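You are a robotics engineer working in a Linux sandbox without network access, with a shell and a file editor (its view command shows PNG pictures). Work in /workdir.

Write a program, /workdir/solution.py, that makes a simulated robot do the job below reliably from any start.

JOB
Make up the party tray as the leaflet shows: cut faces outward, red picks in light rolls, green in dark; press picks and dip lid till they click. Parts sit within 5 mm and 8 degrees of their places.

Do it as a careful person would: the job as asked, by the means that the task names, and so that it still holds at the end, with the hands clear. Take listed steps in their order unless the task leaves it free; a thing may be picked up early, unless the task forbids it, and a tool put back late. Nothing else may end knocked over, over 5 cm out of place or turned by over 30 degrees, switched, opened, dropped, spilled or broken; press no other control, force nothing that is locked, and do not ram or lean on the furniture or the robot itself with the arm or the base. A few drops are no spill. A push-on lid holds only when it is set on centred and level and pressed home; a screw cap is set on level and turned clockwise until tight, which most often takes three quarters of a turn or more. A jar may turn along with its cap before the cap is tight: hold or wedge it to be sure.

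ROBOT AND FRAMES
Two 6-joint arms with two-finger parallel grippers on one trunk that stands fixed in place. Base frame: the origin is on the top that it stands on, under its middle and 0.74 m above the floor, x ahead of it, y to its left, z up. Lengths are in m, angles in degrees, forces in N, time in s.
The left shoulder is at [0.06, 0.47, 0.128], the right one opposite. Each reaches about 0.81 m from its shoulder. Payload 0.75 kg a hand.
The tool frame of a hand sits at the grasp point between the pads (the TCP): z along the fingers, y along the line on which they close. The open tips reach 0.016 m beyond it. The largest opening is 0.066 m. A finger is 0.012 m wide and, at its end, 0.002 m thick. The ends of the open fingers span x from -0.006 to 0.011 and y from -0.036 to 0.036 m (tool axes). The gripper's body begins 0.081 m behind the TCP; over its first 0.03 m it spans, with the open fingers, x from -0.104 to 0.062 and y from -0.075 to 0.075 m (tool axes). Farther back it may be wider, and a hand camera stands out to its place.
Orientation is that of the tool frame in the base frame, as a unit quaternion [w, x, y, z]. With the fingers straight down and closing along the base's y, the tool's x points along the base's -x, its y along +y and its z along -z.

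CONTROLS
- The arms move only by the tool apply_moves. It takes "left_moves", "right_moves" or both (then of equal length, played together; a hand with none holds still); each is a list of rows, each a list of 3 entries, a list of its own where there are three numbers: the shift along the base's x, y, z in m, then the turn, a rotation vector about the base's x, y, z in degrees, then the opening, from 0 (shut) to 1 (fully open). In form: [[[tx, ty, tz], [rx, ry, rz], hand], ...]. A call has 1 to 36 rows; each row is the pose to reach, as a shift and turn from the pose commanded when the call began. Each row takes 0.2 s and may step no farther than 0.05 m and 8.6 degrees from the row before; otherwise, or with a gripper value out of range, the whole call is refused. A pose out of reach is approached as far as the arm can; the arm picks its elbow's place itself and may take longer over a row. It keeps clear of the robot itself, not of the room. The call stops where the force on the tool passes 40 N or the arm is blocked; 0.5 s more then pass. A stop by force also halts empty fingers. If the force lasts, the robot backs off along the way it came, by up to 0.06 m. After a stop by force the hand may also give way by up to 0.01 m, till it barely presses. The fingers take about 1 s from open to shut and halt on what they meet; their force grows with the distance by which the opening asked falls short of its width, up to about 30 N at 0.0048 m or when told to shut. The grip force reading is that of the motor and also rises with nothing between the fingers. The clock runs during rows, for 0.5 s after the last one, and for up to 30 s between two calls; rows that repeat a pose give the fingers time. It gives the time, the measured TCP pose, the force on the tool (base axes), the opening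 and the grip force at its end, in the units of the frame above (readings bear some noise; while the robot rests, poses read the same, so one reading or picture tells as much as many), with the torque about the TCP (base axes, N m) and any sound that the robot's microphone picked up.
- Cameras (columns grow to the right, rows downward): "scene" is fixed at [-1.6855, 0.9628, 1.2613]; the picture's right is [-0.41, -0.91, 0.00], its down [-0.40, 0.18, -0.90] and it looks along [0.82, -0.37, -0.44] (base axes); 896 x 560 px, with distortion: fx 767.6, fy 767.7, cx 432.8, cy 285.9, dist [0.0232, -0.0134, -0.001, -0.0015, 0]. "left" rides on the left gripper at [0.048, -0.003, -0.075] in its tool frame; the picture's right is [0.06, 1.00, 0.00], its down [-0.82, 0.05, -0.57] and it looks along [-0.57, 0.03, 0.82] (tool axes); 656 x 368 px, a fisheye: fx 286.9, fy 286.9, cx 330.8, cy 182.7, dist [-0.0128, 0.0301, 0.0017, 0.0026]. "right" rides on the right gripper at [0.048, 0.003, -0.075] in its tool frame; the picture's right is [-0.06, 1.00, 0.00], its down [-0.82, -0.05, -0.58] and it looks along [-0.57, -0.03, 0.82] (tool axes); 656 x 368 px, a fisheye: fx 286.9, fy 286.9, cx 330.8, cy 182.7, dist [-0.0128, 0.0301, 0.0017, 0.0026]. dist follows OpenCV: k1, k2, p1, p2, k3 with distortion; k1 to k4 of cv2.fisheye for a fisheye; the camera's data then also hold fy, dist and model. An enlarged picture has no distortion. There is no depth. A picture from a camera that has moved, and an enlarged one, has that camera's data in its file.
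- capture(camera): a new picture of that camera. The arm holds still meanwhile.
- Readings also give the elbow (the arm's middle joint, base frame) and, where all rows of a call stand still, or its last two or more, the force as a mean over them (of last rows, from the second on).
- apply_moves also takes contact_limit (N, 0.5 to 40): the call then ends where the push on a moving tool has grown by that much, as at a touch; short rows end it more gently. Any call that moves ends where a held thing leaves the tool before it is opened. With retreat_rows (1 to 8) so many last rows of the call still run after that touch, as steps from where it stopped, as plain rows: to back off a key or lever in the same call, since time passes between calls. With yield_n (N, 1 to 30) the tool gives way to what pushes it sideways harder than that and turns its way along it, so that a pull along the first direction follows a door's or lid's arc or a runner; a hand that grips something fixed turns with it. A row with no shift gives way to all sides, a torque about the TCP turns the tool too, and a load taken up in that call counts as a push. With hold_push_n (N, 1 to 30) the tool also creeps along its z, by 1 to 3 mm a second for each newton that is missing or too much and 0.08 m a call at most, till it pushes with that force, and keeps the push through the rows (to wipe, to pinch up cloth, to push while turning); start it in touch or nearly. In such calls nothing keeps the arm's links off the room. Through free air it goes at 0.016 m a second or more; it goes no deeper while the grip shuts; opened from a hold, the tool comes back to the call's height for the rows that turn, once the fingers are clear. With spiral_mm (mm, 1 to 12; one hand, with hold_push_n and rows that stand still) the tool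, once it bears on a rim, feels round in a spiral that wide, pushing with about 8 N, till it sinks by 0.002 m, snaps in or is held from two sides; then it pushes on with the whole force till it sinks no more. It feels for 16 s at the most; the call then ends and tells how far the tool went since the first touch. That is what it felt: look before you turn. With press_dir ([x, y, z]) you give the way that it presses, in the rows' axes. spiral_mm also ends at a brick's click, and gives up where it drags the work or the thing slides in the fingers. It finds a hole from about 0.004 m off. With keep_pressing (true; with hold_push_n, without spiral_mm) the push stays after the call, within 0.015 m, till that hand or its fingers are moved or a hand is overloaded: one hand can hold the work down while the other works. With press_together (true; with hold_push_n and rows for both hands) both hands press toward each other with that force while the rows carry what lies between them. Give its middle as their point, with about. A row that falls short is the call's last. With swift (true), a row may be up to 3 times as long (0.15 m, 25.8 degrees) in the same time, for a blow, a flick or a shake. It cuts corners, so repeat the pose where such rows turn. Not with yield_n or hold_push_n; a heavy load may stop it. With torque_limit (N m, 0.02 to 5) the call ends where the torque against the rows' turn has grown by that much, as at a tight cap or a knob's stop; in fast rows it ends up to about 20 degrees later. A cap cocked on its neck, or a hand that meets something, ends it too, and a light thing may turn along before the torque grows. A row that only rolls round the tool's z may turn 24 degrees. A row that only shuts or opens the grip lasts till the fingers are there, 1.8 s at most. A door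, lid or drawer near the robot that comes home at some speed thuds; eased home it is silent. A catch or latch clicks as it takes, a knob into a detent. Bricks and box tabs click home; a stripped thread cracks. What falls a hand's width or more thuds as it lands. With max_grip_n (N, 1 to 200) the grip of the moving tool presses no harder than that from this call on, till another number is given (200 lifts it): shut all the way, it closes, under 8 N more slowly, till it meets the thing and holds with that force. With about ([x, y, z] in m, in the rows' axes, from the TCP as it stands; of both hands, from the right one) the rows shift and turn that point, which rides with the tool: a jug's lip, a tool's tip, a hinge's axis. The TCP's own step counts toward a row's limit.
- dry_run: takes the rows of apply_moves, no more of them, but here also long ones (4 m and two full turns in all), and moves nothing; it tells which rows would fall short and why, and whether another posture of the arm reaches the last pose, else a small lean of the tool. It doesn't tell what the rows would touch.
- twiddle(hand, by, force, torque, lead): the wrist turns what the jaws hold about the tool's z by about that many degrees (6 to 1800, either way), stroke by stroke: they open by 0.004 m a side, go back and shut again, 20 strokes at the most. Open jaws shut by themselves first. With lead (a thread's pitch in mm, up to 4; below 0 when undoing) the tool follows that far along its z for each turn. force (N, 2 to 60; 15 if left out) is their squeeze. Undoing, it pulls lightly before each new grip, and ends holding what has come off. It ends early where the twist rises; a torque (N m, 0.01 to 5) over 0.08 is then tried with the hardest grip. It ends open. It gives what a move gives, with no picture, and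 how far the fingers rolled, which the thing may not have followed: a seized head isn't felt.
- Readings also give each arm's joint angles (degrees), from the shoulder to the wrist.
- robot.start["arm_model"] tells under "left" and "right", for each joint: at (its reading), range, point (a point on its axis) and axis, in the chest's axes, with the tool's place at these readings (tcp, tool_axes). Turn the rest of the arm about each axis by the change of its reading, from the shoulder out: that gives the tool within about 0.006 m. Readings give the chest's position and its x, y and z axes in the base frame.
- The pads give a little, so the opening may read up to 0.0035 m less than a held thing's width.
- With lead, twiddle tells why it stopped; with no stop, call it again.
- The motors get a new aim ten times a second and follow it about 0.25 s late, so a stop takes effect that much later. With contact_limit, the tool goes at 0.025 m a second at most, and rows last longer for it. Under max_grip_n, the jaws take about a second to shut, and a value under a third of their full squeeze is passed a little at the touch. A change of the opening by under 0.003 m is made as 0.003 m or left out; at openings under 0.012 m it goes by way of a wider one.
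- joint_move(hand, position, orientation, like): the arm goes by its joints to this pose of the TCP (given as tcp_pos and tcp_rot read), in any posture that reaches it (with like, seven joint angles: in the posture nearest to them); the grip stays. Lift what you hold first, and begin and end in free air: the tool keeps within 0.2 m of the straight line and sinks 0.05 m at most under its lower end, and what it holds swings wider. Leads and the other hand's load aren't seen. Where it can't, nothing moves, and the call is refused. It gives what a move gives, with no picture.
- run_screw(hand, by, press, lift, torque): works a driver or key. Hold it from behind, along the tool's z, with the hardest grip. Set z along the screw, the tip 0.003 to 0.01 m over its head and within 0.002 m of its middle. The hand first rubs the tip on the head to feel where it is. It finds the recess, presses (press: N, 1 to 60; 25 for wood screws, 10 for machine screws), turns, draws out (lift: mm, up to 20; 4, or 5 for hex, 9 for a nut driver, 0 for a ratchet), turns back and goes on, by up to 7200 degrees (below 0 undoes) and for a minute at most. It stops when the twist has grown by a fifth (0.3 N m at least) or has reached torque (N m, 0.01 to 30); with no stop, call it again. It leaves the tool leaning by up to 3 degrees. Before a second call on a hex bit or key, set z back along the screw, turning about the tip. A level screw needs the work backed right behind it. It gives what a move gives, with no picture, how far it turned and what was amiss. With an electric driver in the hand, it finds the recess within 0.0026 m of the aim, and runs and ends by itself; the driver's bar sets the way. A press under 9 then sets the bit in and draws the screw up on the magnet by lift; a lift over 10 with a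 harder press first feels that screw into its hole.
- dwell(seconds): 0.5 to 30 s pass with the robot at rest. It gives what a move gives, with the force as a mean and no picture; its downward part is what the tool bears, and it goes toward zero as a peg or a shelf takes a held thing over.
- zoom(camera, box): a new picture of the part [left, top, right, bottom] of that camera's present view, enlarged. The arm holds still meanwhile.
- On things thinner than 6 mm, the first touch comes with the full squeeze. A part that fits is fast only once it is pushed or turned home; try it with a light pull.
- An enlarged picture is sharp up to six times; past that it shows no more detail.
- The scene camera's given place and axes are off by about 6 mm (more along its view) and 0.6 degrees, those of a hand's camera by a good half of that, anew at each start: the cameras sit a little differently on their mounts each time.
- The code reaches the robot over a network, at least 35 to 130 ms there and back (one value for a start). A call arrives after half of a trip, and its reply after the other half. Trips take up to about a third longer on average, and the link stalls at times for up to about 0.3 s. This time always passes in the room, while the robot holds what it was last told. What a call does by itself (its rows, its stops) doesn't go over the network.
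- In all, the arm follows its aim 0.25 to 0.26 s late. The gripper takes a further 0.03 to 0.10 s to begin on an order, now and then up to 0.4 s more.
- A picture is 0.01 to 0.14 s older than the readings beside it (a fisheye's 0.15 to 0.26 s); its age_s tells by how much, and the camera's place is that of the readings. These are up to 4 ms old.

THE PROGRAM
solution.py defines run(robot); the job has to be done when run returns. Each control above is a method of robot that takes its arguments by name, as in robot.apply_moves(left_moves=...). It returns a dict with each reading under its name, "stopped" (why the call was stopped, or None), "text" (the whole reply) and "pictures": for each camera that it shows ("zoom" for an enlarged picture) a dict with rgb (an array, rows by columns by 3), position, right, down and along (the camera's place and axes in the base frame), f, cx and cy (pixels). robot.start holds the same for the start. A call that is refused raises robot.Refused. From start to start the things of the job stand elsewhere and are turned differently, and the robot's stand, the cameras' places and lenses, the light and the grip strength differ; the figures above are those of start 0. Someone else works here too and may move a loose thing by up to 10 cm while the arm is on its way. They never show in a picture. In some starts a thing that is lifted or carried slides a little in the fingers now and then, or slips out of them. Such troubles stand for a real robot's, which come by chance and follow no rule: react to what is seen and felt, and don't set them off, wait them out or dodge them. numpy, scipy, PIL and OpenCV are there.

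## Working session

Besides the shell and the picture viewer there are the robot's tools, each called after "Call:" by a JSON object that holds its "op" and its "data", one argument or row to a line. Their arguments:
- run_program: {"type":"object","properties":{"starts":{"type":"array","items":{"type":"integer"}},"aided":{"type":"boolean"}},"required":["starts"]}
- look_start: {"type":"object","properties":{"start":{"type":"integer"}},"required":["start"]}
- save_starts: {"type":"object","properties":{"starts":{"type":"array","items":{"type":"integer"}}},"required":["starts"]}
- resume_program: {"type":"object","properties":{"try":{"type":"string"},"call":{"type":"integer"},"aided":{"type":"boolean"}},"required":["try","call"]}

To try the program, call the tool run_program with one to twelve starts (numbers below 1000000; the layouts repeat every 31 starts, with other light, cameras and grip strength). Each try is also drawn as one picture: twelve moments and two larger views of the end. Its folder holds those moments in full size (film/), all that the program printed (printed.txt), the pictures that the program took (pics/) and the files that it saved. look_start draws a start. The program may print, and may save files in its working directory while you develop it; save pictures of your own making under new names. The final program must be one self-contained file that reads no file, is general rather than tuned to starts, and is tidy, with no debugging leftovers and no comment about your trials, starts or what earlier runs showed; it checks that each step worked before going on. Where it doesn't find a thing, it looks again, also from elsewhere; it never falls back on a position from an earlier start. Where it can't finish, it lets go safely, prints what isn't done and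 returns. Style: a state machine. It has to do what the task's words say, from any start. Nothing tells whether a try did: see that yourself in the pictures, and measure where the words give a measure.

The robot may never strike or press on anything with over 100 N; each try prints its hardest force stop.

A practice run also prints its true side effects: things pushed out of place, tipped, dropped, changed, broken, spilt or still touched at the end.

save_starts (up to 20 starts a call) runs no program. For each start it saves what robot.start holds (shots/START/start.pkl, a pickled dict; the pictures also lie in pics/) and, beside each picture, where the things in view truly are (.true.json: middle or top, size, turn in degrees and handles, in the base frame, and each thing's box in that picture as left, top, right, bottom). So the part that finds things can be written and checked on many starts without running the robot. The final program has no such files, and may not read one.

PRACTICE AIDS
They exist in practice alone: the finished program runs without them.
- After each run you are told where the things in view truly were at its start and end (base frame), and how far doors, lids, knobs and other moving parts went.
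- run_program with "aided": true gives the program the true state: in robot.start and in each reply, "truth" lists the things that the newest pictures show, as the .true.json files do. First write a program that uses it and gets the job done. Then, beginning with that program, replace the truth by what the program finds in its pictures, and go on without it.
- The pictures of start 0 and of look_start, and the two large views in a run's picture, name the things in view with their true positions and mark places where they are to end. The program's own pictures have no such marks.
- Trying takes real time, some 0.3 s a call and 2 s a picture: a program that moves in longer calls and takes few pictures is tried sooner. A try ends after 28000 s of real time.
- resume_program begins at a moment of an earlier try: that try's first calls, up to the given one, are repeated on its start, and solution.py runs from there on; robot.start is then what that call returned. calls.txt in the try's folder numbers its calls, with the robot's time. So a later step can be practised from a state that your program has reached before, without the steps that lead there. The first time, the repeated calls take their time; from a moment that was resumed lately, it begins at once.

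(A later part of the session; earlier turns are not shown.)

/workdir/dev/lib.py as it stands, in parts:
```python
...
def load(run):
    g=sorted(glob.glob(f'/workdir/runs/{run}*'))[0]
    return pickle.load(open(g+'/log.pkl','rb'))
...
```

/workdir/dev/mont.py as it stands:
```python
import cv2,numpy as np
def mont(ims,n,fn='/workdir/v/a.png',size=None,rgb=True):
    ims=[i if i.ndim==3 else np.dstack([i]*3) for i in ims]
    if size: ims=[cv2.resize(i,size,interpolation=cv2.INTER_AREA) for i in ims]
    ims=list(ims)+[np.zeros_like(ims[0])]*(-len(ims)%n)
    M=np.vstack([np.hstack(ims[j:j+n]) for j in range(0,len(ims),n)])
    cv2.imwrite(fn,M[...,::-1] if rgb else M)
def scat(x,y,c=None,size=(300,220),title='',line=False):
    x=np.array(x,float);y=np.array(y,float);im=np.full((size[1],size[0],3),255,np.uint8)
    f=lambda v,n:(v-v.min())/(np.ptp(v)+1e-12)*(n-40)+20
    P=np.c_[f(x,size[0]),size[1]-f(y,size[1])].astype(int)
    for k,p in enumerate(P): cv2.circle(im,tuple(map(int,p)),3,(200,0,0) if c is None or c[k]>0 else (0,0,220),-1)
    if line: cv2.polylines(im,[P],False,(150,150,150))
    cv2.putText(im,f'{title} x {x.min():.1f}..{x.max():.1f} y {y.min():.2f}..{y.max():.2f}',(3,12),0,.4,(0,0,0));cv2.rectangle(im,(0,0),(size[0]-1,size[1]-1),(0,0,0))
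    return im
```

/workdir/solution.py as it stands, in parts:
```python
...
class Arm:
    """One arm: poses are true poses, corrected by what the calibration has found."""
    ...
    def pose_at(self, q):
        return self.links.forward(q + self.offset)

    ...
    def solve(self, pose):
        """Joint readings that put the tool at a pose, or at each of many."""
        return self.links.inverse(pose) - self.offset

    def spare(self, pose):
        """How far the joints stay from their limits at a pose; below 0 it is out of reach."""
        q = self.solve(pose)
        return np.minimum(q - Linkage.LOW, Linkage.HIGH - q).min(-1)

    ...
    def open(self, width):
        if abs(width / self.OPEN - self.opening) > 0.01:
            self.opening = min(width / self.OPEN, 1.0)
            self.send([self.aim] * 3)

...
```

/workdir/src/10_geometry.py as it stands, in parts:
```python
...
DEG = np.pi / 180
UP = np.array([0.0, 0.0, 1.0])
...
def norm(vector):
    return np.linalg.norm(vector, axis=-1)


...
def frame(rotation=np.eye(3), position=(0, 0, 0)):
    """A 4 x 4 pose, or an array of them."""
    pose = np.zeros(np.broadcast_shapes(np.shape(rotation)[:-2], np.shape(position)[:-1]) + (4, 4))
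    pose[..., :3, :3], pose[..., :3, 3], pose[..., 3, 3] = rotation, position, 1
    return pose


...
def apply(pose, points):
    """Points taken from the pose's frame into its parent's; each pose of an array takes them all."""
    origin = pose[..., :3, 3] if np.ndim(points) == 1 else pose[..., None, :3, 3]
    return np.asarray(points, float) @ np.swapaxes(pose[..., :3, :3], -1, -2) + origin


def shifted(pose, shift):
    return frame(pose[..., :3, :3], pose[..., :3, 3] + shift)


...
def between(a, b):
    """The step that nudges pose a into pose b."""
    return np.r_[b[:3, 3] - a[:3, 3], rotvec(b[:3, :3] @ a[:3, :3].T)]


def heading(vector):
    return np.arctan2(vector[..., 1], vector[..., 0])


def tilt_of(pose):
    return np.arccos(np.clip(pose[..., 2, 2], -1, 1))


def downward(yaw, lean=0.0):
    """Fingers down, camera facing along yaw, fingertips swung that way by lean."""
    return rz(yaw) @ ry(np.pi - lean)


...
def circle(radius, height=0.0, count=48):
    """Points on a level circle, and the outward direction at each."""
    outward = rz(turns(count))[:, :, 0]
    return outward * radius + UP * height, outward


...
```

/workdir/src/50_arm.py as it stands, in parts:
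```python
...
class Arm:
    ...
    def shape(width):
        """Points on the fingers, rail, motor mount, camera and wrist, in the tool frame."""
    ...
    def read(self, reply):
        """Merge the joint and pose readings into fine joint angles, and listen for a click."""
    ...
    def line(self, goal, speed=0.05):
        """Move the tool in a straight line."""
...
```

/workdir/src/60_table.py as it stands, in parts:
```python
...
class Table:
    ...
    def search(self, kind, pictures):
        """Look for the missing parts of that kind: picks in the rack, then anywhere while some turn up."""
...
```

```bash
cd /workdir && awk '/^## 159 /{p=1} /^## 166 /{p=0} p' runs/024_start38/texts.txt | cut -c1-250 | grep -v "torque\|finger\|width"; cat dev/c1.py; cat src/20_kinematics.py
```

```text
## 159 apply_moves {'left_moves': (5, [-0.0003, -0.0002, -0.0006], 1.0)}
clock: 354.7
left_tcp_pos: [0.1652, 0.355, 0.0885]
left_force: [-1.0, -0.1, 2.4]
## 160 apply_moves {'left_moves': (5, [0.0005, 0.0007, -0.0037], 1.0)}
clock: 356.2
left_tcp_pos: [0.1664, 0.3552, 0.0852]
left_force: [1.0, 0.1, 3.5]
## 161 zoom {'camera': 'left', 'box': [150, 0, 510, 200]}
## 162 apply_moves {'left_moves': (9, [0.0001, 0.001, -0.0313], 1.0)}
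clock: 357.7
left_tcp_pos: [0.167, 0.3539, 0.0837]
left_force: [0.4, -0.2, 2.8]
left hand out of reach, approached as far as the arm can: row 2 (row 2: the arm would meet the robot's body; short by 0.003 m and 0.0 degrees)
## 163 apply_moves {'left_moves': (5, [-0.0027, 0.0023, -0.005], 1.0)}
clock: 358.9
left_tcp_pos: [0.1642, 0.3559, 0.0879]
left_force: [1.3, -1.9, 3.2]
left hand out of reach, approached as far as the arm can: row 3 (row 3: the arm would meet the robot's body; short by 0.005 m and 0.0 degrees)
## 164 apply_moves {'left_moves': (5, [-0.0011, 0.0013, -0.0094], 1.0)}
clock: 360.1
left_tcp_pos: [0.1648, 0.3565, 0.0912]
left_force: [0.9, -0.4, 3.4]
left hand out of reach, approached as far as the arm can: row 3 (row 3: the arm would meet the robot's body; short by 0.008 m and 0.0 degrees)
## 165 apply_moves {'left_moves': (5, [-0.0013, 0.0014, -0.0105], 1.0)}
clock: 361.2
left_tcp_pos: [0.1638, 0.3557, 0.0895]
left_force: [0.8, -0.2, 2.5]
left hand out of reach, approached as far as the arm can: row 3 (row 3: the arm would meet the robot's body; short by 0.003 m and 0.0 degrees)
import sys,io
exec(open('/workdir/dev/lib.py').read())
def ck(run,n):
    g=sorted(glob.glob(f'/workdir/runs/{run}*'))[0]
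    class U(pickle.Unpickler):
        def persistent_load(s,p): return None if p=='robot' else globals()[p[6:]]
    return U(open(f'{g}/ckpt_{n}.pkl','rb')).load()[1]
def pics_of(job,LOG,a,b):
    arms={x.side:x for x in job.arms};qs={x:(x.q,x.width) for x in job.arms}
    r=[pic(l,arms[l['side']]) for l in LOG if a<l['call']<=b]
    for x in qs: x.q,x.width=qs[x]
    return r
# -------------------------------------------------------------- kinematics

class Linkage:
    """Six joints: waist, shoulder, elbow, forearm roll, wrist pitch, wrist roll."""

    LOW = np.array([-150, -60, 27, -100, 18, -166]) * DEG
    HIGH = np.array([150, 64, 165, 100, 119, 166]) * DEG
    STIFFNESS = np.array([150, 250, 280, 70, 130, 30])

    def __init__(self, start, side):
        model = start["arm_model"][side]
        point = np.array(model["point"])
        self.signs = np.array([-1, 1, 1, -1, 1, -1]) if side == "left" else np.ones(6)
        q = self.angles(model["at"])
        self.shoulder = point[1] + np.array(start["chest position"])
        self.upper = (rz(q[0]) @ ry(q[1])).T @ (point[3] - point[1]) * [1, 0, 1]
        self.fore = norm(point[5] - point[3])
        self.hand = norm(np.array(model["tcp"]) - point[5])

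    def angles(self, reading):
        return np.array(reading)[[0, 1, 3, 4, 5, 6]] * self.signs * DEG

    def chain(self, q):
        """Tool pose, a point on each joint's axis, and the axes, for one set of angles or many."""
        q = np.moveaxis(q, -1, 0)
        waist = rz(q[0])
        arm = waist @ ry(q[1])
        elbow = self.shoulder + arm @ self.upper
        fore = arm @ ry(q[2])
        wrist = elbow + fore[..., 2] * self.fore
        rolled = fore @ rz(q[3])
        hand = rolled @ ry(q[4])
        pose = frame(hand @ rz(q[5]), wrist + hand[..., 2] * self.hand)
        points = np.broadcast_arrays(self.shoulder, self.shoulder, elbow, wrist, wrist, wrist)
        axes = waist[..., 2], waist[..., 1], waist[..., 1], fore[..., 2], rolled[..., 1], hand[..., 2]
        return pose, np.array(points), np.array(axes)

    def forward(self, q):
        return self.chain(q)[0]

    def jacobian(self, q, point=(0, 0, 0)):
        pose, points, axes = self.chain(q)
        return np.vstack([np.cross(axes, apply(pose, point) - points).T, axes.T])

    def inverse(self, pose):
        """Joint angles for a pose or an array of poses; one out of reach leaves the elbow straight."""
        wrist = pose[..., :3, 3] - self.hand * pose[..., :3, 2] - self.shoulder
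        upper, crook = norm(self.upper), np.arctan2(self.upper[0], self.upper[2])
        cosine = np.clip((norm(wrist) ** 2 - upper ** 2 - self.fore ** 2) / (2 * upper * self.fore), -1, 1)
        bend, waist = np.arccos(cosine), heading(wrist)
        lift = (np.arctan2(norm(wrist[..., :2]), wrist[..., 2]) - crook
                - np.arctan2(self.fore * np.sin(bend), upper + self.fore * cosine))
        w = ry(-lift - bend - crook) @ rz(-waist) @ pose[..., :3, :3]
        return np.stack([waist, lift, bend + crook, heading(w[..., 2]), tilt_of(w),
                         np.arctan2(w[..., 2, 1], -w[..., 2, 0])], -1)

    def sag_and_stick(self, q):
        """How far each motor's aim leads it at rest, and the half width of its dead band."""
        pose, points, axes = self.chain(q)
        moment = (0.4 * (points[2] - points[1]) + 0.3 * (points[2] + points[3] - 2 * points[1])
                  + 0.9 * (apply(pose, [-0.01, 0, -0.11]) - points[1]))
        load = -9.81 * np.cross(moment, UP) @ axes[1]
        sag = np.array([0, -0.06 - 0.155 * load, -0.5, 0, -0.08, 0])
        stick = np.array([0.13, 0.2 + 0.085 * abs(load), 0.3, 0.15, 0.17, 0.15])
        return sag * DEG, stick * DEG
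```

```bash
cd /workdir && ls runs/024_start38/film | head -20; python3 -c "
import cv2
a=cv2.imread('runs/024_start38/film.png');print(a.shape)"; ls runs/024_start38/*.pkl
```

```text
00_0s.png
01_29s.png
02_71s.png
03_130s.png
04_168s.png
05_212s.png
06_302s.png
07_376s.png
08_472s.png
09_582s.png
10_812s.png
11_946s.png
(1000, 1280, 3)
runs/024_start38/ckpt_123.pkl
runs/024_start38/ckpt_152.pkl
runs/024_start38/ckpt_167.pkl
runs/024_start38/ckpt_168.pkl
runs/024_start38/ckpt_202.pkl
runs/024_start38/ckpt_216.pkl
runs/024_start38/ckpt_217.pkl
runs/024_start38/ckpt_250.pkl
runs/024_start38/ckpt_265.pkl
runs/024_start38/ckpt_266.pkl
runs/024_start38/ckpt_300.pkl
runs/024_start38/ckpt_315.pkl
runs/024_start38/ckpt_316.pkl
runs/024_start38/ckpt_349.pkl
runs/024_start38/ckpt_36.pkl
runs/024_start38/ckpt_363.pkl
runs/024_start38/ckpt_364.pkl
runs/024_start38/ckpt_398.pkl
runs/024_start38/ckpt_59.pkl
runs/024_start38/ckpt_85.pkl
runs/024_start38/ckpt_99.pkl
runs/024_start38/log.pkl
runs/024_start38/sent.pkl
```

View /workdir/runs/024_start38/film/08_472s.png

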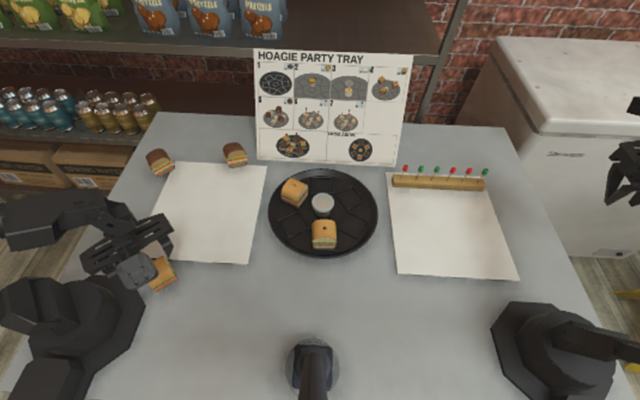

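```bash
cd /workdir && cat build.sh && cat > dev/x2.py <<'E'

def run(robot):
    import pickle,json
    arm=Arm(robot,'left');out=open('out.txt','w');res=[]
    def dry(poses):
        o=arm.pose;steps=[between(o,p) for p in poses]
        rows=[[s[:3].tolist(),(s[3:]/DEG).tolist(),1.0] for s in steps]
        t=time.time();r=robot.dry_run(left_moves=rows);return r,time.time()-t
    for yaw in (0,45,90,135,180,-45,-90,-135):
        g=frame(downward(yaw*DEG,0),[0.173,0.352,0.038])
        try:
            r,t=dry([shifted(g,UP*h) for h in (0.15,0.1,0.075,0.05,0.025,0)])
            print(yaw,round(t,2),{k:v for k,v in r.items() if k!='pictures'},file=out,flush=True)
        except Exception as e: print(yaw,'EXC',e,file=out,flush=True)
E
cat src/10_geometry.py | sed -n 1,168p | grep -A6 "^def downward\|^def between\|^def backed\|^def tilts\|^def nudged"; cat src/[0-9]*.py dev/x2.py > solution.py
```

```text
#!/bin/bash
# ./build.sh            final file
# ./build.sh dev [ckpt [STATE]]   with the tracer (optionally resuming from a checkpoint)
cd /workdir
if [ -n "$1" ]; then cat src/[0-9]*.py dev/devhooks.py > solution.py
  [ -n "$2" ] && echo "RESUME='/workdir/$2'" >> solution.py
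  [ -n "$3" ] && echo "FIRST='$3'" >> solution.py
else cat src/[0-9]*.py > solution.py; fi
python3 -m py_compile solution.py
def backed(pose, distance):
    """A tool pose drawn back along the fingers."""
    return shifted(pose, -distance * pose[..., :3, 2])


def nudged(pose, step):
    """The pose shifted by step[:3] and turned about its own origin by step[3:]."""
    return frame(rot(step[3:6]) @ pose[:3, :3], pose[:3, 3] + step[:3])


def between(a, b):
    """The step that nudges pose a into pose b."""
    return np.r_[b[:3, 3] - a[:3, 3], rotvec(b[:3, :3] @ a[:3, :3].T)]


def heading(vector):
    return np.arctan2(vector[..., 1], vector[..., 0])
--
def downward(yaw, lean=0.0):
    """Fingers down, camera facing along yaw, fingertips swung that way by lean."""
    return rz(yaw) @ ry(np.pi - lean)


def turns(count):
    return np.arange(count) * 2 * np.pi / count
--
def tilts(angles, count):
    """Rotations that tilt by each of the angles toward that many sides."""
    sides = rz(turns(count))[:, None]
    return (sides @ rx(np.atleast_1d(angles)) @ np.swapaxes(sides, -1, -2)).reshape(-1, 3, 3)


def lattice(*axes):
```

Call:
{"op": "run_program", "data": {
  "starts": [38]
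}}

```text
start 38: the program ran to its end; ended at 1 s after 8 calls; force stops 0; side effects: none; picture: runs/025_start38/film.png
truly, at the start (base frame, m): party platter middle [0.378, -0.006, 0.008], turned -87.0 degrees; ham hoagie portion middle [0.335, 0.368, 0.038], turned 80.0 degrees; turkey hoagie portion middle [0.256, 0.463, 0.035], turned 44.0 degrees; ham hoagie portion middle [0.569, 0.353, 0.028], turned 72.0 degrees; turkey hoagie portion middle [0.541, 0.261, 0.036], turned -61.0 degrees; ham hoagie portion middle [0.168, 0.352, 0.028], turned -139.0 degrees; turkey hoagie portion middle [0.499, 0.469, 0.034], turned -52.0 degrees; honey mustard dip middle [0.312, -0.221, 0.03], turned 178.0 degrees; bead pick middle [0.485, -0.221, 0.046], turned -90.0 degrees; bead pick middle [0.485, -0.263, 0.046], turned -90.0 degrees; bead pick middle [0.485, -0.347, 0.046], turned -90.0 degrees; bead pick middle [0.485, -0.305, 0.046], turned -90.0 degrees; bead pick middle [0.485, -0.389, 0.046], turned -90.0 degrees; bead pick middle [0.485, -0.431, 0.046], turned -90.0 degrees; dip lid middle [0.631, -0.333, 0.005], turned -95.0 degrees; cutting board middle [0.37, 0.305, 0.005], turned -90.0 degrees
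truly, at the end (base frame, m): party platter middle [0.378, -0.006, 0.008], turned -87.0 degrees; ham hoagie portion middle [0.335, 0.368, 0.038], turned 80.0 degrees; turkey hoagie portion middle [0.256, 0.463, 0.035], turned 44.0 degrees; ham hoagie portion middle [0.569, 0.353, 0.028], turned 72.0 degrees; turkey hoagie portion middle [0.541, 0.261, 0.036], turned -61.0 degrees; ham hoagie portion middle [0.168, 0.352, 0.028], turned -139.0 degrees; turkey hoagie portion middle [0.499, 0.469, 0.034], turned -52.0 degrees; honey mustard dip middle [0.312, -0.221, 0.03], turned 178.0 degrees; bead pick middle [0.485, -0.221, 0.046], turned -90.0 degrees; bead pick middle [0.485, -0.263, 0.046], turned -90.0 degrees; bead pick middle [0.485, -0.347, 0.046], turned -90.0 degrees; bead pick middle [0.485, -0.305, 0.046], turned -90.0 degrees; bead pick middle [0.485, -0.389, 0.046], turned -90.0 degrees; bead pick middle [0.485, -0.431, 0.046], turned -90.0 degrees; dip lid middle [0.631, -0.333, 0.005], turned -95.0 degrees; cutting board middle [0.37, 0.305, 0.005], turned -90.0 degrees
```

```bash
cd /workdir && cut -c1-900 runs/025_start38/out.txt
```

```text
0 0.12 {'stopped': None, 'text': "left hand would fall short: row 6 (row 6: the arm would meet the robot's body; short by 0.017 m and 0.0 degrees; no clear posture reaches the last pose from here; it does with the tool turned by [0.0, 15.0, 0.0] degrees about the base axes)", 'left hand would fall short': "row 6 (row 6: the arm would meet the robot's body; short by 0.017 m and 0.0 degrees; no clear posture reaches the last pose from here; it does with the tool turned by [0.0, 15.0, 0.0] degrees about the base axes)"}
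45 0.1 {'stopped': None, 'text': "left hand would fall short: row 5, 6 (row 5: the arm would meet the robot's body; short by 0.004 m and 0.0 degrees; no clear posture reaches the last pose from here; it does with the tool turned by [11.0, 11.0, 0.0] degrees about the base axes)", 'left hand would fall short': "row 5, 6 (row 5: the arm would meet the robot's body; short by 0.004 m and 0.0 degrees; no clear posture reaches the last pose from here; it does with the tool turned by [11.0, 11.0, 0.0] degrees about the base axes)"}
90 0.08 {'stopped': None, 'text': 'every row is in reach', 'every row is in reach': ''}
135 0.1 {'stopped': None, 'text': 'left hand would fall short: row 1, 2, 3, 4, 5, 6 (row 1: joint 6 at its end (1 is at the shoulder); short by 0.01 m and 6.0 degrees; no clear posture reaches the last pose from here; it does with the tool turned by [11.0, -11.0, 0.0] degrees about the base axes)', 'left hand would fall short': 'row 1, 2, 3, 4, 5, 6 (row 1: joint 6 at its end (1 is at the shoulder); short by 0.01 m and 6.0 degrees; no clear posture reaches the last pose from here; it does with the tool turned by [11.0, -11.0, 0.0] degrees about the base axes)'}
180 0.12 {'stopped': None, 'text': "left hand would fall short: row 6 (row 6: the arm would meet the robot's body; short by 0.012 m and 0.0 degrees; no clear posture reaches the last pose from here; it does with the tool turned by [15.0, 0.0, 0.0] degrees about the base axes)", 'left hand would fall short': "row 6 (row 6: the arm would meet the robot's body; short by 0.012 m and 0.0 degrees; no clear posture reaches the last pose from here; it does with the tool turned by [15.0, 0.0, 0.0] degrees about the base axes)"}
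-45 0.09 {'stopped': None, 'text': 'every row is in reach', 'every row is in reach': ''}
-90 0.09 {'stopped': None, 'text': 'every row is in reach', 'every row is in reach': ''}
-135 0.11 {'stopped': None, 'text': "left hand would fall short: row 6 (row 6: the arm would meet the robot's body; short by 0.025 m and 0.0 degrees; no clear posture reaches the last pose from here; it does with the tool turned by [11.0, 11.0, 0.0] degrees about the base axes)", 'left hand would fall short': "row 6 (row 6: the arm would meet the robot's body; short by 0.025 m and 0.0 degrees; no clear posture reaches the last pose from here; it does with the tool turned by [11.0, 11.0, 0.0] degrees about the base axes)"}
```

```bash
cd /workdir && cat > dev/x2.py <<'E'

def run(robot):
    import pickle,json
    res=[];rng=np.random.default_rng(1)
    for side,n in (('left',1500),('right',500)):
        arm=Arm(robot,side);k=0
        while k<n:
            r,a=rng.uniform(.1,.26),rng.uniform(-100,30)*DEG
            g=frame(downward(rng.uniform(-np.pi,np.pi),rng.uniform(-45,45)*DEG*(rng.random()<.7)),[.06+r*np.cos(a),arm.sign*(.47+r*np.sin(a)),0])
            H=np.arange(.16,.005,-.01);poses=shifted(g,UP*H[:,None])
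            if arm.spare(poses).min()<0 or abs(arm.solve(poses[0])[5]-arm.q[5])>150*DEG: continue
            k+=1
            o=arm.pose;steps=[between(o,p) for p in [arm.pose_at(q) for q in np.linspace(arm.q,arm.solve(poses[0]),6)[1:-1]]+list(poses)]
            rows=[[s[:3].tolist(),(s[3:]/DEG).tolist(),1.0] for s in steps]
            try: t=robot.dry_run(**{side+'_moves':rows})['text']
            except Exception as e: t='EXC '+str(e)
            res.append((side,g,H,t,arm.solve(poses)))
    pickle.dump(res,open('dry.pkl','wb'))
E
cat src/[0-9]*.py dev/x2.py > solution.py
```

```text
(no output)
```

Call:
{"op": "run_program", "data": {
  "starts": [38]
}}

```text
start 38: the program ran to its end; ended at 121 s after 2000 calls; force stops 0; side effects: none; picture: runs/026_start38/film.png
truly, at the start (base frame, m): party platter middle [0.378, -0.006, 0.008], turned -87.0 degrees; ham hoagie portion middle [0.335, 0.368, 0.038], turned 80.0 degrees; turkey hoagie portion middle [0.256, 0.463, 0.035], turned 44.0 degrees; ham hoagie portion middle [0.569, 0.353, 0.028], turned 72.0 degrees; turkey hoagie portion middle [0.541, 0.261, 0.036], turned -61.0 degrees; ham hoagie portion middle [0.168, 0.352, 0.028], turned -139.0 degrees; turkey hoagie portion middle [0.499, 0.469, 0.034], turned -52.0 degrees; honey mustard dip middle [0.312, -0.221, 0.03], turned 178.0 degrees; bead pick middle [0.485, -0.221, 0.046], turned -90.0 degrees; bead pick middle [0.485, -0.263, 0.046], turned -90.0 degrees; bead pick middle [0.485, -0.347, 0.046], turned -90.0 degrees; bead pick middle [0.485, -0.305, 0.046], turned -90.0 degrees; bead pick middle [0.485, -0.389, 0.046], turned -90.0 degrees; bead pick middle [0.485, -0.431, 0.046], turned -90.0 degrees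; dip lid middle [0.631, -0.333, 0.005], turned -95.0 degrees; cutting board middle [0.37, 0.305, 0.005], turned -90.0 degrees
truly, at the end (base frame, m): party platter middle [0.378, -0.006, 0.008], turned -87.0 degrees; ham hoagie portion middle [0.335, 0.368, 0.038], turned 80.0 degrees; turkey hoagie portion middle [0.256, 0.463, 0.035], turned 44.0 degrees; ham hoagie portion middle [0.569, 0.353, 0.028], turned 72.0 degrees; turkey hoagie portion middle [0.541, 0.261, 0.036], turned -61.0 degrees; ham hoagie portion middle [0.168, 0.352, 0.028], turned -139.0 degrees; turkey hoagie portion middle [0.499, 0.469, 0.034], turned -52.0 degrees; honey mustard dip middle [0.312, -0.221, 0.03], turned 178.0 degrees; bead pick middle [0.485, -0.221, 0.046], turned -90.0 degrees; bead pick middle [0.485, -0.263, 0.046], turned -90.0 degrees; bead pick middle [0.485, -0.347, 0.046], turned -90.0 degrees; bead pick middle [0.485, -0.305, 0.046], turned -90.0 degrees; bead pick middle [0.485, -0.389, 0.046], turned -90.0 degrees; bead pick middle [0.485, -0.431, 0.046], turned -90.0 degrees; dip lid middle [0.631, -0.333, 0.005], turned -95.0 degrees; cutting board middle [0.37, 0.305, 0.005], turned -90.0 degrees
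```

```bash
cd /workdir && cat > dev/k1.py <<'E'
exec(open('/workdir/dev/lib.py').read())
import collections
R=pickle.load(open('/workdir/runs/026_start38/dry.pkl','rb'))
C=collections.Counter()
data=[]
for side,g,H,t,Q in R:
    m=re.search(r"short: row ([\d, ]+) \(row \d+: ([^;]*);",t)
    C[m.group(2) if m else t[:50]]+=1
    bad=np.zeros(len(H),bool)
    if t.startswith('EXC'): continue
    if m:
        rows=np.array([int(x) for x in m.group(1).split(',')])
        if 'meet' not in m.group(2) or rows.min()<5: C['early']+=1;continue
        bad[rows-5]=True
    first=np.argmax(bad) if bad.any() else len(H)
    data.append((side,g,H,Q,first))
print(C,len(data),np.bincount([d[4] for d in data]))
E
python3 dev/k1.py
```

```text
Counter({'every row is in reach': 1238, "the arm would meet the robot's body": 734, 'joint 6 at its end (1 is at the shoulder)': 28, 'early': 28}) 1972 [   0    1    0    2    2    3    9  319   75   47   43   47   58   54   43   31 1238]
```

```bash
cd /workdir && cat >> dev/k1.py <<'E'
im=np.full((900,1500,3),255,np.uint8)
for side,g,H,Q,first in data:
    s=1 if side=='left' else -1
    lean=np.pi-tilt_of(g)
    x,y=g[0,3],g[1,3]*s
    yaw=heading(-g[:3,0])*s
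    col=(0,200,0) if first==len(H) else (255,0,0) if first<=7 else (0,0,int(255)) if first<12 else (255,160,0)
    u,v=int((0.62-y)*1700)+(750 if lean>.01 else 0),int((0.36-x)*1700)
    if lean<.01 :
        d=np.array([-g[1,1]*s,-g[0,1]])*7;cv2.line(im,(int(u-d[0]),int(v-d[1])),(int(u+d[0]),int(v+d[1])),col,2)
    else: cv2.circle(im,(u,v),3,col,-1)
for k in(0,750):
    for x in np.arange(0,.36,.05): cv2.line(im,(k,int((.36-x)*1700)),(k+740,int((.36-x)*1700)),(200,200,200));cv2.putText(im,f'{x:.2f}',(k,int((.36-x)*1700)),0,.5,(0,0,0))
    for y in np.arange(.22,.62,.05): cv2.line(im,(k+int((.62-y)*1700),0),(k+int((.62-y)*1700),700),(200,200,200));cv2.putText(im,f'{y:.2f}',(k+int((.62-y)*1700),15),0,.5,(0,0,0))
cv2.imwrite('/workdir/v/a.png',im[:700,:,::-1])
E
python3 dev/k1.py
```

```text
Counter({'every row is in reach': 1238, "the arm would meet the robot's body": 734, 'joint 6 at its end (1 is at the shoulder)': 28, 'early': 28}) 1972 [   0    1    0    2    2    3    9  319   75   47   43   47   58   54   43   31 1238]
```

View /workdir/v/a.png

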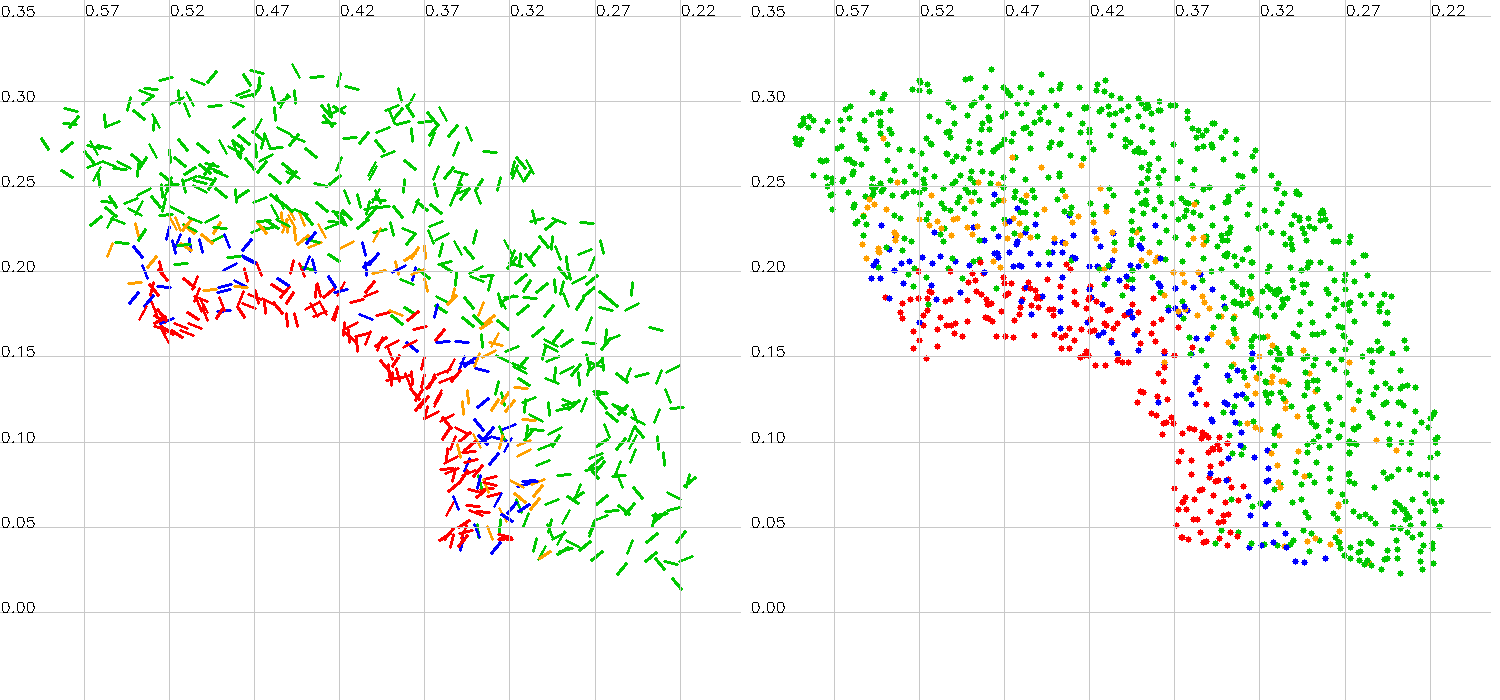

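```bash
cd /workdir && cat > dev/k2.py <<'E'
exec(open('/workdir/dev/k1.py').read().split('im=np.full')[0])
S=Arm.shape(.066)
P=[];Y=[]
for side,g,H,Q,first in data:
    s=1 if side=='left' else -1
    for k in ([first-1,first] if first<len(H) else [len(H)-1,len(H)-3]):
        if k<0: continue
        P.append(apply(shifted(g,UP*H[k]),S)*[1,s,1]-[.06,.47,0]);Y.append(k==first)
P=np.array(P,np.float32);Y=np.array(Y);print(P.shape,Y.mean())
best=[]
for Z in (.07,.075,.08,.085,.09,.1):
  low=P[...,2]<Z
  for p in (2,2.5,3,4,8):
    for cx in(-.01,0,.01):
      d=np.where(low,(np.abs(P[...,0]-cx)**p+np.abs(P[...,1])**p)**(1/p),9).min(1)
      for R in np.arange(.1,.15,.002):
        fp,fn=((d<R)&~Y).sum(),((d>=R)&Y).sum();best.append((fp+fn,fp,fn,Z,p,cx,round(R,3)))
best.sort();print(*best[:6],sep='\n');print(*[b for b in sorted(best,key=lambda b:b[1]+30*b[2])[:8]],sep='\n')
E
python3 dev/k2.py
```

```text
Counter({'every row is in reach': 1238, "the arm would meet the robot's body": 734, 'joint 6 at its end (1 is at the shoulder)': 28, 'early': 28}) 1972 [   0    1    0    2    2    3    9  319   75   47   43   47   58   54   43   31 1238]
(3944, 418, 3) 0.186105476673428
(np.int64(366), np.int64(133), np.int64(233), 0.075, 3, 0.01, np.float64(0.1))
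(np.int64(367), np.int64(119), np.int64(248), 0.075, 2.5, 0.01, np.float64(0.102))
(np.int64(380), np.int64(205), np.int64(175), 0.075, 2.5, 0.01, np.float64(0.104))
(np.int64(389), np.int64(215), np.int64(174), 0.075, 3, 0.01, np.float64(0.102))
(np.int64(394), np.int64(250), np.int64(144), 0.08, 2.5, 0.01, np.float64(0.102))
(np.int64(399), np.int64(174), np.int64(225), 0.08, 2.5, 0.01, np.float64(0.1))
(np.int64(728), np.int64(710), np.int64(18), 0.08, 2.5, 0, np.float64(0.118))
(np.int64(702), np.int64(683), np.int64(19), 0.08, 2, 0, np.float64(0.122))
(np.int64(795), np.int64(778), np.int64(17), 0.08, 2, 0, np.float64(0.124))
(np.int64(748), np.int64(729), np.int64(19), 0.08, 3, 0, np.float64(0.116))
(np.int64(811), np.int64(794), np.int64(17), 0.08, 2.5, 0, np.float64(0.12))
(np.int64(985), np.int64(974), np.int64(11), 0.09, 2, 0, np.float64(0.118))
(np.int64(824), np.int64(807), np.int64(17), 0.08, 2, -0.01, np.float64(0.132))
(np.int64(654), np.int64(631), np.int64(23), 0.08, 2.5, 0, np.float64(0.116))
```

```bash
cd /workdir && cat > dev/k2.py <<'E'
exec(open('/workdir/dev/k1.py').read().split('im=np.full')[0])
from scipy.optimize import minimize
T=[];Y=[]
for side,g,H,Q,first in data:
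    s=1 if side=='left' else -1
    for k in ([first-1,first] if first<len(H) else [len(H)-1,len(H)-3]):
        if k<0: continue
        T.append(np.diag([1,s,1,1])@shifted(g,UP*H[k]-[.06,.47*s,0]));Y.append(k==first)
T=np.array(T);Y=np.array(Y)
def gap(x,show=False):
    cx,Rx,Ry,c,Z,a0,z0,r0,a1,z1,r1,x0,x1=x*1e-3
    t=np.linspace(0,1,7)
    pts=np.vstack([np.c_[x0+(x1-x0)*t,s*(a0+(a1-a0)*t),z0+(z1-z0)*t] for s in(-1,1)]);r=np.tile(r0+(r1-r0)*t,2)
    P=apply(T,pts);u,v=np.abs(P[...,0]-cx),np.abs(P[...,1])
    d=np.max([u-Rx,v-Ry,(u+v)*.7071-c],0)
    h=P[...,2]-Z
    return (np.where((d<0)&(h<0),np.maximum(d,h),np.hypot(np.maximum(d,0),np.maximum(h,0)))-r).min(1)
def loss(x): return np.logaddexp(0,np.where(Y,1,-1)*gap(x)/.002).sum()
x=np.array([0,100,100,105,70,38,10,8,60,-60,20,0,0.])
for _ in range(2): x=minimize(loss,x,method='Powell',options=dict(maxfev=2500)).x
g=gap(x);print(x.round(1),loss(x),((g<0)&~Y).sum(),((g>=0)&Y).sum(),np.sort(g[Y])[::-1][:30].round(3),np.sort(g[~Y])[:10].round(3))
E
python3 dev/k2.py
```

```text
Counter({'every row is in reach': 1238, "the arm would meet the robot's body": 734, 'joint 6 at its end (1 is at the shoulder)': 28, 'early': 28}) 1972 [   0    1    0    2    2    3    9  319   75   47   43   47   58   54   43   31 1238]
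[  3.1 101.4  99.3 106.3  76.   33.8   5.7  13.6  34.8 -88.8  44.6   1.7  -2.8] 1121.7161993241757 188 181 [0.055 0.044 0.037 0.035 0.031 0.028 0.027 0.024 0.024 0.019 0.018 0.016 0.015 0.015 0.015 0.015 0.015 0.015 0.014 0.014 0.013 0.012 0.012 0.011 0.011 0.011 0.01  0.01  0.01  0.01 ] [-0.013 -0.011 -0.009 -0.009 -0.009 -0.009 -0.009 -0.008 -0.008 -0.007]
```

```bash
cd /workdir && python3 - <<'E'
exec(open('/workdir/dev/lib.py').read())
R=pickle.load(open('/workdir/runs/026_start38/dry.pkl','rb'))
print([(s[0],int(Q[0,5]/DEG),int(Q[-1,5]/DEG),re.search(r'row ([\d]+)',t).group(1)) for s,g,H,t,Q in R if 'joint 6' in t])
_,st=load('024_start38');print(st['arm_model']['left']['range'])
E
sed -i 's/(("left",1500),("right",500))//; s/((.left.,1500),(.right.,500))/(("left",500),("right",300))/; s/r,a=rng.uniform(.1,.26),rng.uniform(-100,30)\*DEG/r,a=rng.uniform(.08,.24),rng.uniform(-70,70)*DEG/; s/\[.06+r\*np.cos(a),arm.sign\*(.47+r\*np.sin(a)),0\]/[r*np.cos(a),r*np.sin(a),0]/' dev/x2.py && grep -n "rng\|500" dev/x2.py && cat src/[0-9]*.py dev/x2.py > solution.py
```

```text
[('l', 45, 19, '5'), ('l', -164, -164, '5'), ('l', 78, 46, '5'), ('l', 68, 40, '5'), ('l', 99, 79, '5'), ('l', 78, 38, '5'), ('l', 75, 42, '5'), ('l', 96, 100, '5'), ('l', 59, 28, '5'), ('l', 85, 33, '5'), ('l', 81, 55, '5'), ('l', 92, 46, '5'), ('l', 92, 80, '5'), ('l', 85, 44, '5'), ('l', 70, 46, '5'), ('l', 72, 50, '5'), ('l', 60, 26, '5'), ('l', -152, -152, '5'), ('l', -158, -158, '5'), ('l', 80, 57, '5'), ('r', -63, -34, '5'), ('r', -94, -59, '5'), ('r', -54, -34, '5'), ('r', -77, -39, '5'), ('r', -92, -69, '5'), ('r', -85, -66, '5'), ('r', 154, 154, '5'), ('r', -63, -42, '5')]
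[[-175.0, 175.0], [-104.0, 70.0], [0.0, 0.0], [2.0, 178.0], [-175.0, 175.0], [-105.0, 126.0], [-175.0, 175.0]]
4:    res=[];rng=np.random.default_rng(1)
5:    for side,n in (("left",500),("right",300)):
8:            r,a=rng.uniform(.08,.24),rng.uniform(-70,70)*DEG
9:            g=frame(downward(rng.uniform(-np.pi,np.pi),rng.uniform(-45,45)*DEG*(rng.random()<.7)),[r*np.cos(a),r*np.sin(a),0])
```

Call:
{"op": "run_program", "data": {
  "starts": [38]
}}

```text
start 38: the program ran to its end; ended at 48 s after 800 calls; force stops 0; side effects: none; picture: runs/027_start38/film.png
truly, at the start (base frame, m): party platter middle [0.378, -0.006, 0.008], turned -87.0 degrees; ham hoagie portion middle [0.335, 0.368, 0.038], turned 80.0 degrees; turkey hoagie portion middle [0.256, 0.463, 0.035], turned 44.0 degrees; ham hoagie portion middle [0.569, 0.353, 0.028], turned 72.0 degrees; turkey hoagie portion middle [0.541, 0.261, 0.036], turned -61.0 degrees; ham hoagie portion middle [0.168, 0.352, 0.028], turned -139.0 degrees; turkey hoagie portion middle [0.499, 0.469, 0.034], turned -52.0 degrees; honey mustard dip middle [0.312, -0.221, 0.03], turned 178.0 degrees; bead pick middle [0.485, -0.221, 0.046], turned -90.0 degrees; bead pick middle [0.485, -0.263, 0.046], turned -90.0 degrees; bead pick middle [0.485, -0.347, 0.046], turned -90.0 degrees; bead pick middle [0.485, -0.305, 0.046], turned -90.0 degrees; bead pick middle [0.485, -0.389, 0.046], turned -90.0 degrees; bead pick middle [0.485, -0.431, 0.046], turned -90.0 degrees; dip lid middle [0.631, -0.333, 0.005], turned -95.0 degrees; cutting board middle [0.37, 0.305, 0.005], turned -90.0 degrees
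truly, at the end (base frame, m): party platter middle [0.378, -0.006, 0.008], turned -87.0 degrees; ham hoagie portion middle [0.335, 0.368, 0.038], turned 80.0 degrees; turkey hoagie portion middle [0.256, 0.463, 0.035], turned 44.0 degrees; ham hoagie portion middle [0.569, 0.353, 0.028], turned 72.0 degrees; turkey hoagie portion middle [0.541, 0.261, 0.036], turned -61.0 degrees; ham hoagie portion middle [0.168, 0.352, 0.028], turned -139.0 degrees; turkey hoagie portion middle [0.499, 0.469, 0.034], turned -52.0 degrees; honey mustard dip middle [0.312, -0.221, 0.03], turned 178.0 degrees; bead pick middle [0.485, -0.221, 0.046], turned -90.0 degrees; bead pick middle [0.485, -0.263, 0.046], turned -90.0 degrees; bead pick middle [0.485, -0.347, 0.046], turned -90.0 degrees; bead pick middle [0.485, -0.305, 0.046], turned -90.0 degrees; bead pick middle [0.485, -0.389, 0.046], turned -90.0 degrees; bead pick middle [0.485, -0.431, 0.046], turned -90.0 degrees; dip lid middle [0.631, -0.333, 0.005], turned -95.0 degrees; cutting board middle [0.37, 0.305, 0.005], turned -90.0 degrees
```

```bash
cd /workdir && cat > dev/k3.py <<'E'
exec(open('/workdir/dev/k1.py').read().split('im=np.full')[0].replace('026_start38','027_start38'))
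S=Arm.shape(.066)
rows=[]
for side,g,H,Q,first in data:
    k=min(first,len(H)-1)
    d=min(norm(apply(shifted(g,UP*h),S)[:,:2]).min() for h in H[:k+1])
    rows.append((d,first<len(H),norm(g[:2,3])))
rows=np.array(rows)
for lo in np.arange(0,.12,.01):
    m=(rows[:,0]>=lo)&(rows[:,0]<lo+.01);print(round(lo,2),m.sum(),rows[m,1].sum())
print([re.search(r"short: row ([\d, ]+) \(row \d+: ([^;]*);",t).groups() for s,g,H,t,Q in R if 'short' in t][:12])
print([(round(norm(g[:2,3]),3),round(norm(apply(g,S)[:,:2]).min(),3)) for s,g,H,t,Q in R if 'meet' in t][:40])
E
python3 dev/k3.py
```

```text
Counter({'every row is in reach': 628, "the arm would meet the robot's body": 149, 'early': 24, 'joint 6 at its end (1 is at the shoulder)': 21, 'the arm is stretched': 2}) 776 [ 15   1   3   0   3   0   1   4   3   8  16  18  15  15  26  20 628]
0.0 70 67.0
0.01 46 37.0
0.02 52 34.0
0.03 55 7.0
0.04 65 3.0
0.05 49 0.0
0.06 61 0.0
0.07 56 0.0
0.08 49 0.0
0.09 42 0.0
0.1 61 0.0
0.11 40 0.0
[('14, 15, 16, 17, 18, 19, 20', "the arm would meet the robot's body"), ('19, 20', "the arm would meet the robot's body"), ('14, 15, 16, 17, 18, 19, 20', "the arm would meet the robot's body"), ('12, 13, 14, 15, 16, 17, 18, 19, 20', "the arm would meet the robot's body"), ('20', "the arm would meet the robot's body"), ('14, 15, 16, 17, 18, 19, 20', "the arm would meet the robot's body"), ('20', "the arm would meet the robot's body"), ('5, 6, 7, 8, 9, 10, 11, 12, 13, 14, 15, 16, 17, 18, 19, 20', 'the arm is stretched'), ('5, 6, 7, 8, 9, 10, 11, 12, 13, 14, 15, 16, 17, 18, 19, 20', "the arm would meet the robot's body"), ('18, 19, 20', "the arm would meet the robot's body"), ('18, 19, 20', "the arm would meet the robot's body"), ('19, 20', "the arm would meet the robot's body")]
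[(np.float64(0.09), np.float64(0.005)), (np.float64(0.101), np.float64(0.01)), (np.float64(0.092), np.float64(0.005)), (np.float64(0.105), np.float64(0.004)), (np.float64(0.099), np.float64(0.037)), (np.float64(0.101), np.float64(0.005)), (np.float64(0.106), np.float64(0.042)), (np.float64(0.089), np.float64(0.004)), (np.float64(0.108), np.float64(0.012)), (np.float64(0.124), np.float64(0.004)), (np.float64(0.17), np.float64(0.026)), (np.float64(0.092), np.float64(0.018)), (np.float64(0.117), np.float64(0.008)), (np.float64(0.174), np.float64(0.016)), (np.float64(0.116), np.float64(0.007)), (np.float64(0.082), np.float64(0.002)), (np.float64(0.087), np.float64(0.04)), (np.float64(0.086), np.float64(0.003)), (np.float64(0.114), np.float64(0.025)), (np.float64(0.099), np.float64(0.004)), (np.float64(0.101), np.float64(0.005)), (np.float64(0.104), np.float64(0.014)), (np.float64(0.092), np.float64(0.005)), (np.float64(0.123), np.float64(0.014)), (np.float64(0.116), np.float64(0.012)), (np.float64(0.081), np.float64(0.019)), (np.float64(0.082), np.float64(0.007)), (np.float64(0.092), np.float64(0.001)), (np.float64(0.085), np.float64(0.01)), (np.float64(0.138), np.float64(0.008)), (np.float64(0.134), np.float64(0.006)), (np.float64(0.097), np.float64(0.021)), (np.float64(0.092), np.float64(0.002)), (np.float64(0.088), np.float64(0.005)), (np.float64(0.089), np.float64(0.006)), (np.float64(0.105), np.float64(0.024)), (np.float64(0.084), np.float64(0.023)), (np.float64(0.106), np.float64(0.024)), (np.float64(0.1), np.float64(0.017)), (np.float64(0.166), np.float64(0.008))]
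```

```bash
cd /workdir && for d in runs/02[1-4]_*; do [ -f $d/texts.txt ] && echo $d $(grep -c "out of reach" $d/texts.txt); done; grep -h "out of reach" runs/02[1-4]_*/texts.txt | sed 's/row [0-9, ]*//g; s/short by.*//' | sort | uniq -c; cat runs/02[1-4]_*/texts.txt | grep -v "^##\|^clock\|^left_\|^right_\|out of reach" | sed 's/[0-9.]\+/N/g' | sort | uniq -c | sort -rn | head -20; cat dev/p1.py; cat dev/p1sum.py
```

```text
runs/021_start3 0
runs/021_start4 0
runs/021_start5 0
runs/022_start1 0
runs/022_start3 0
runs/022_start4 0
runs/022_start8 0
runs/023_start31 0
runs/023_start33 0
runs/023_start37 0
runs/023_start38 0
runs/023_start43 0
runs/023_start47 0
runs/023_start50 0
runs/023_start53 0
runs/023_start54 0
runs/023_start58 0
runs/024_start33 0
runs/024_start37 0
runs/024_start38 33
runs/024_start43 0
runs/024_start50 0
     33 left hand out of reach, approached as far as the arm can: (: the arm would meet the robot's body; 
     97 heard: snap
      1 heard: thud, thud, thud
# offline planning over the true layouts
exec(open('/workdir/dev/lib.py').read())
ST=pickle.load(open('/workdir/shots/0/start.pkl','rb'))
def world(i,rng):
    tr=truth(i);T=Table();g=lambda k:[t for t in tr if t['name'].startswith(k)]
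    t=g('party')[0];T.platter.pose=frame(rz((t['yaw']+90)*DEG),np.array(t['centre'])*[1,1,0])
    bs={int(np.sign(t['centre'][1])):t for t in g('cutti')}
    for b,sg in((T.rack,-1),(T.board,1)):
        t=bs.get(sg);b.pose=frame(rz(((t['yaw']+45)%90-45)*DEG),np.array(t['centre'])*[1,1,0]) if t else frame(np.eye(3),[.35,sg*.31,0])
    pk=np.array([t['centre'] for t in g('bead')])
    if -1 not in bs:
        d=np.linalg.svd(pk-pk.mean(0))[2][0];d*=np.sign(d[1]);R=rz(heading(d)-np.pi/2);T.rack.pose=frame(R,(pk.mean(0)-R@[.1155,0,0])*[1,1,0])
    T.leaflet.pose=frame(np.eye(3),[T.platter.centre[0]+.165,T.platter.centre[1]-.01,0])
    for k,p in zip((0,2,4,1,3,5),T.parts[8:]): p.pose=T.rack.pose@frame(position=[.1155,(k-2.5)*.042,.01])
    for nm,ps in(('honey',T.parts[:1]),('dip l',T.parts[1:2]),('ham',T.parts[2:5]),('turk',T.parts[5:8])):
        ts=g(nm)
        for k,p in enumerate(ps):
            if k<len(ts):
                t=ts[k];c=np.array(t['centre']);b=T.board if c[1]>0 else T.rack;l=apply(inv(b.pose),c)
                d=b.pose[:3,0]*np.sign(l[0]) if abs(l[0])-.16>abs(l[1])-.14 else b.pose[:3,1]*np.sign(l[1])
                R=rot(np.cross(UP,d)*t['tilt']*DEG)@rz(t['yaw']*DEG);p.pose=frame(R,c-R@UP*p.HEIGHT/2)
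            else:
                while True:
                    c=np.array([rng.uniform(.22,.48),rng.uniform(.2,.42)*(1 if isinstance(p,Roll) else -1),.01])
                    if all(norm((c-o.centre)[:2])>.07 for o in T.found): break
                p.pose=frame(rz(rng.uniform(0,6)),c)
    return T
def plan(T,log):
    arms=[Arm(FakeRobot(ST),s) for s in('left','right')];P=Planner(T,arms)
    for n in range(30):
        pend=[p for p in T.places if not p.done]
        if not pend: return True
        try: m=P.best_move([p for p in pend if p.name==pend[0].name])
        except Trouble as e: log.append('FAIL '+str(e));return False
        lean=np.arctan2(m.hold[2,0],m.hold[2,2])
        pk=round(heading(apply(inv(T.platter.pose),m.place.pose[:3,3]))/DEG) if m.place else 'STAGE'
        log.append(f"{m.part.name[0] if 'dip' not in m.part.name else m.part.name[4:]}{m.arm.side[0].upper()}{pk}:{m.part.GRIPS.index(m.grip)}/{180-(lean/DEG)%360:.0f}={m.cost:.1f}")
        m.part.pose=m.place.pose if m.place else m.rest
        if m.place: m.place.clicked=True
        T.assign()
if __name__=='__main__':
  for i in map(int,sys.argv[1:]):
    t=time.time();log=[];plan(world(i,np.random.default_rng(i)),log);print(i,f'{time.time()-t:.0f}s',' '.join(log),flush=True)
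import sys
for l in sys.stdin:
    w=l.split()
    if w and w[0].isdigit(): print(*w[:2],len(w)-2,*[x for x in w[2:] if '=' not in x or float(x.split('=')[1])>1.9])
```

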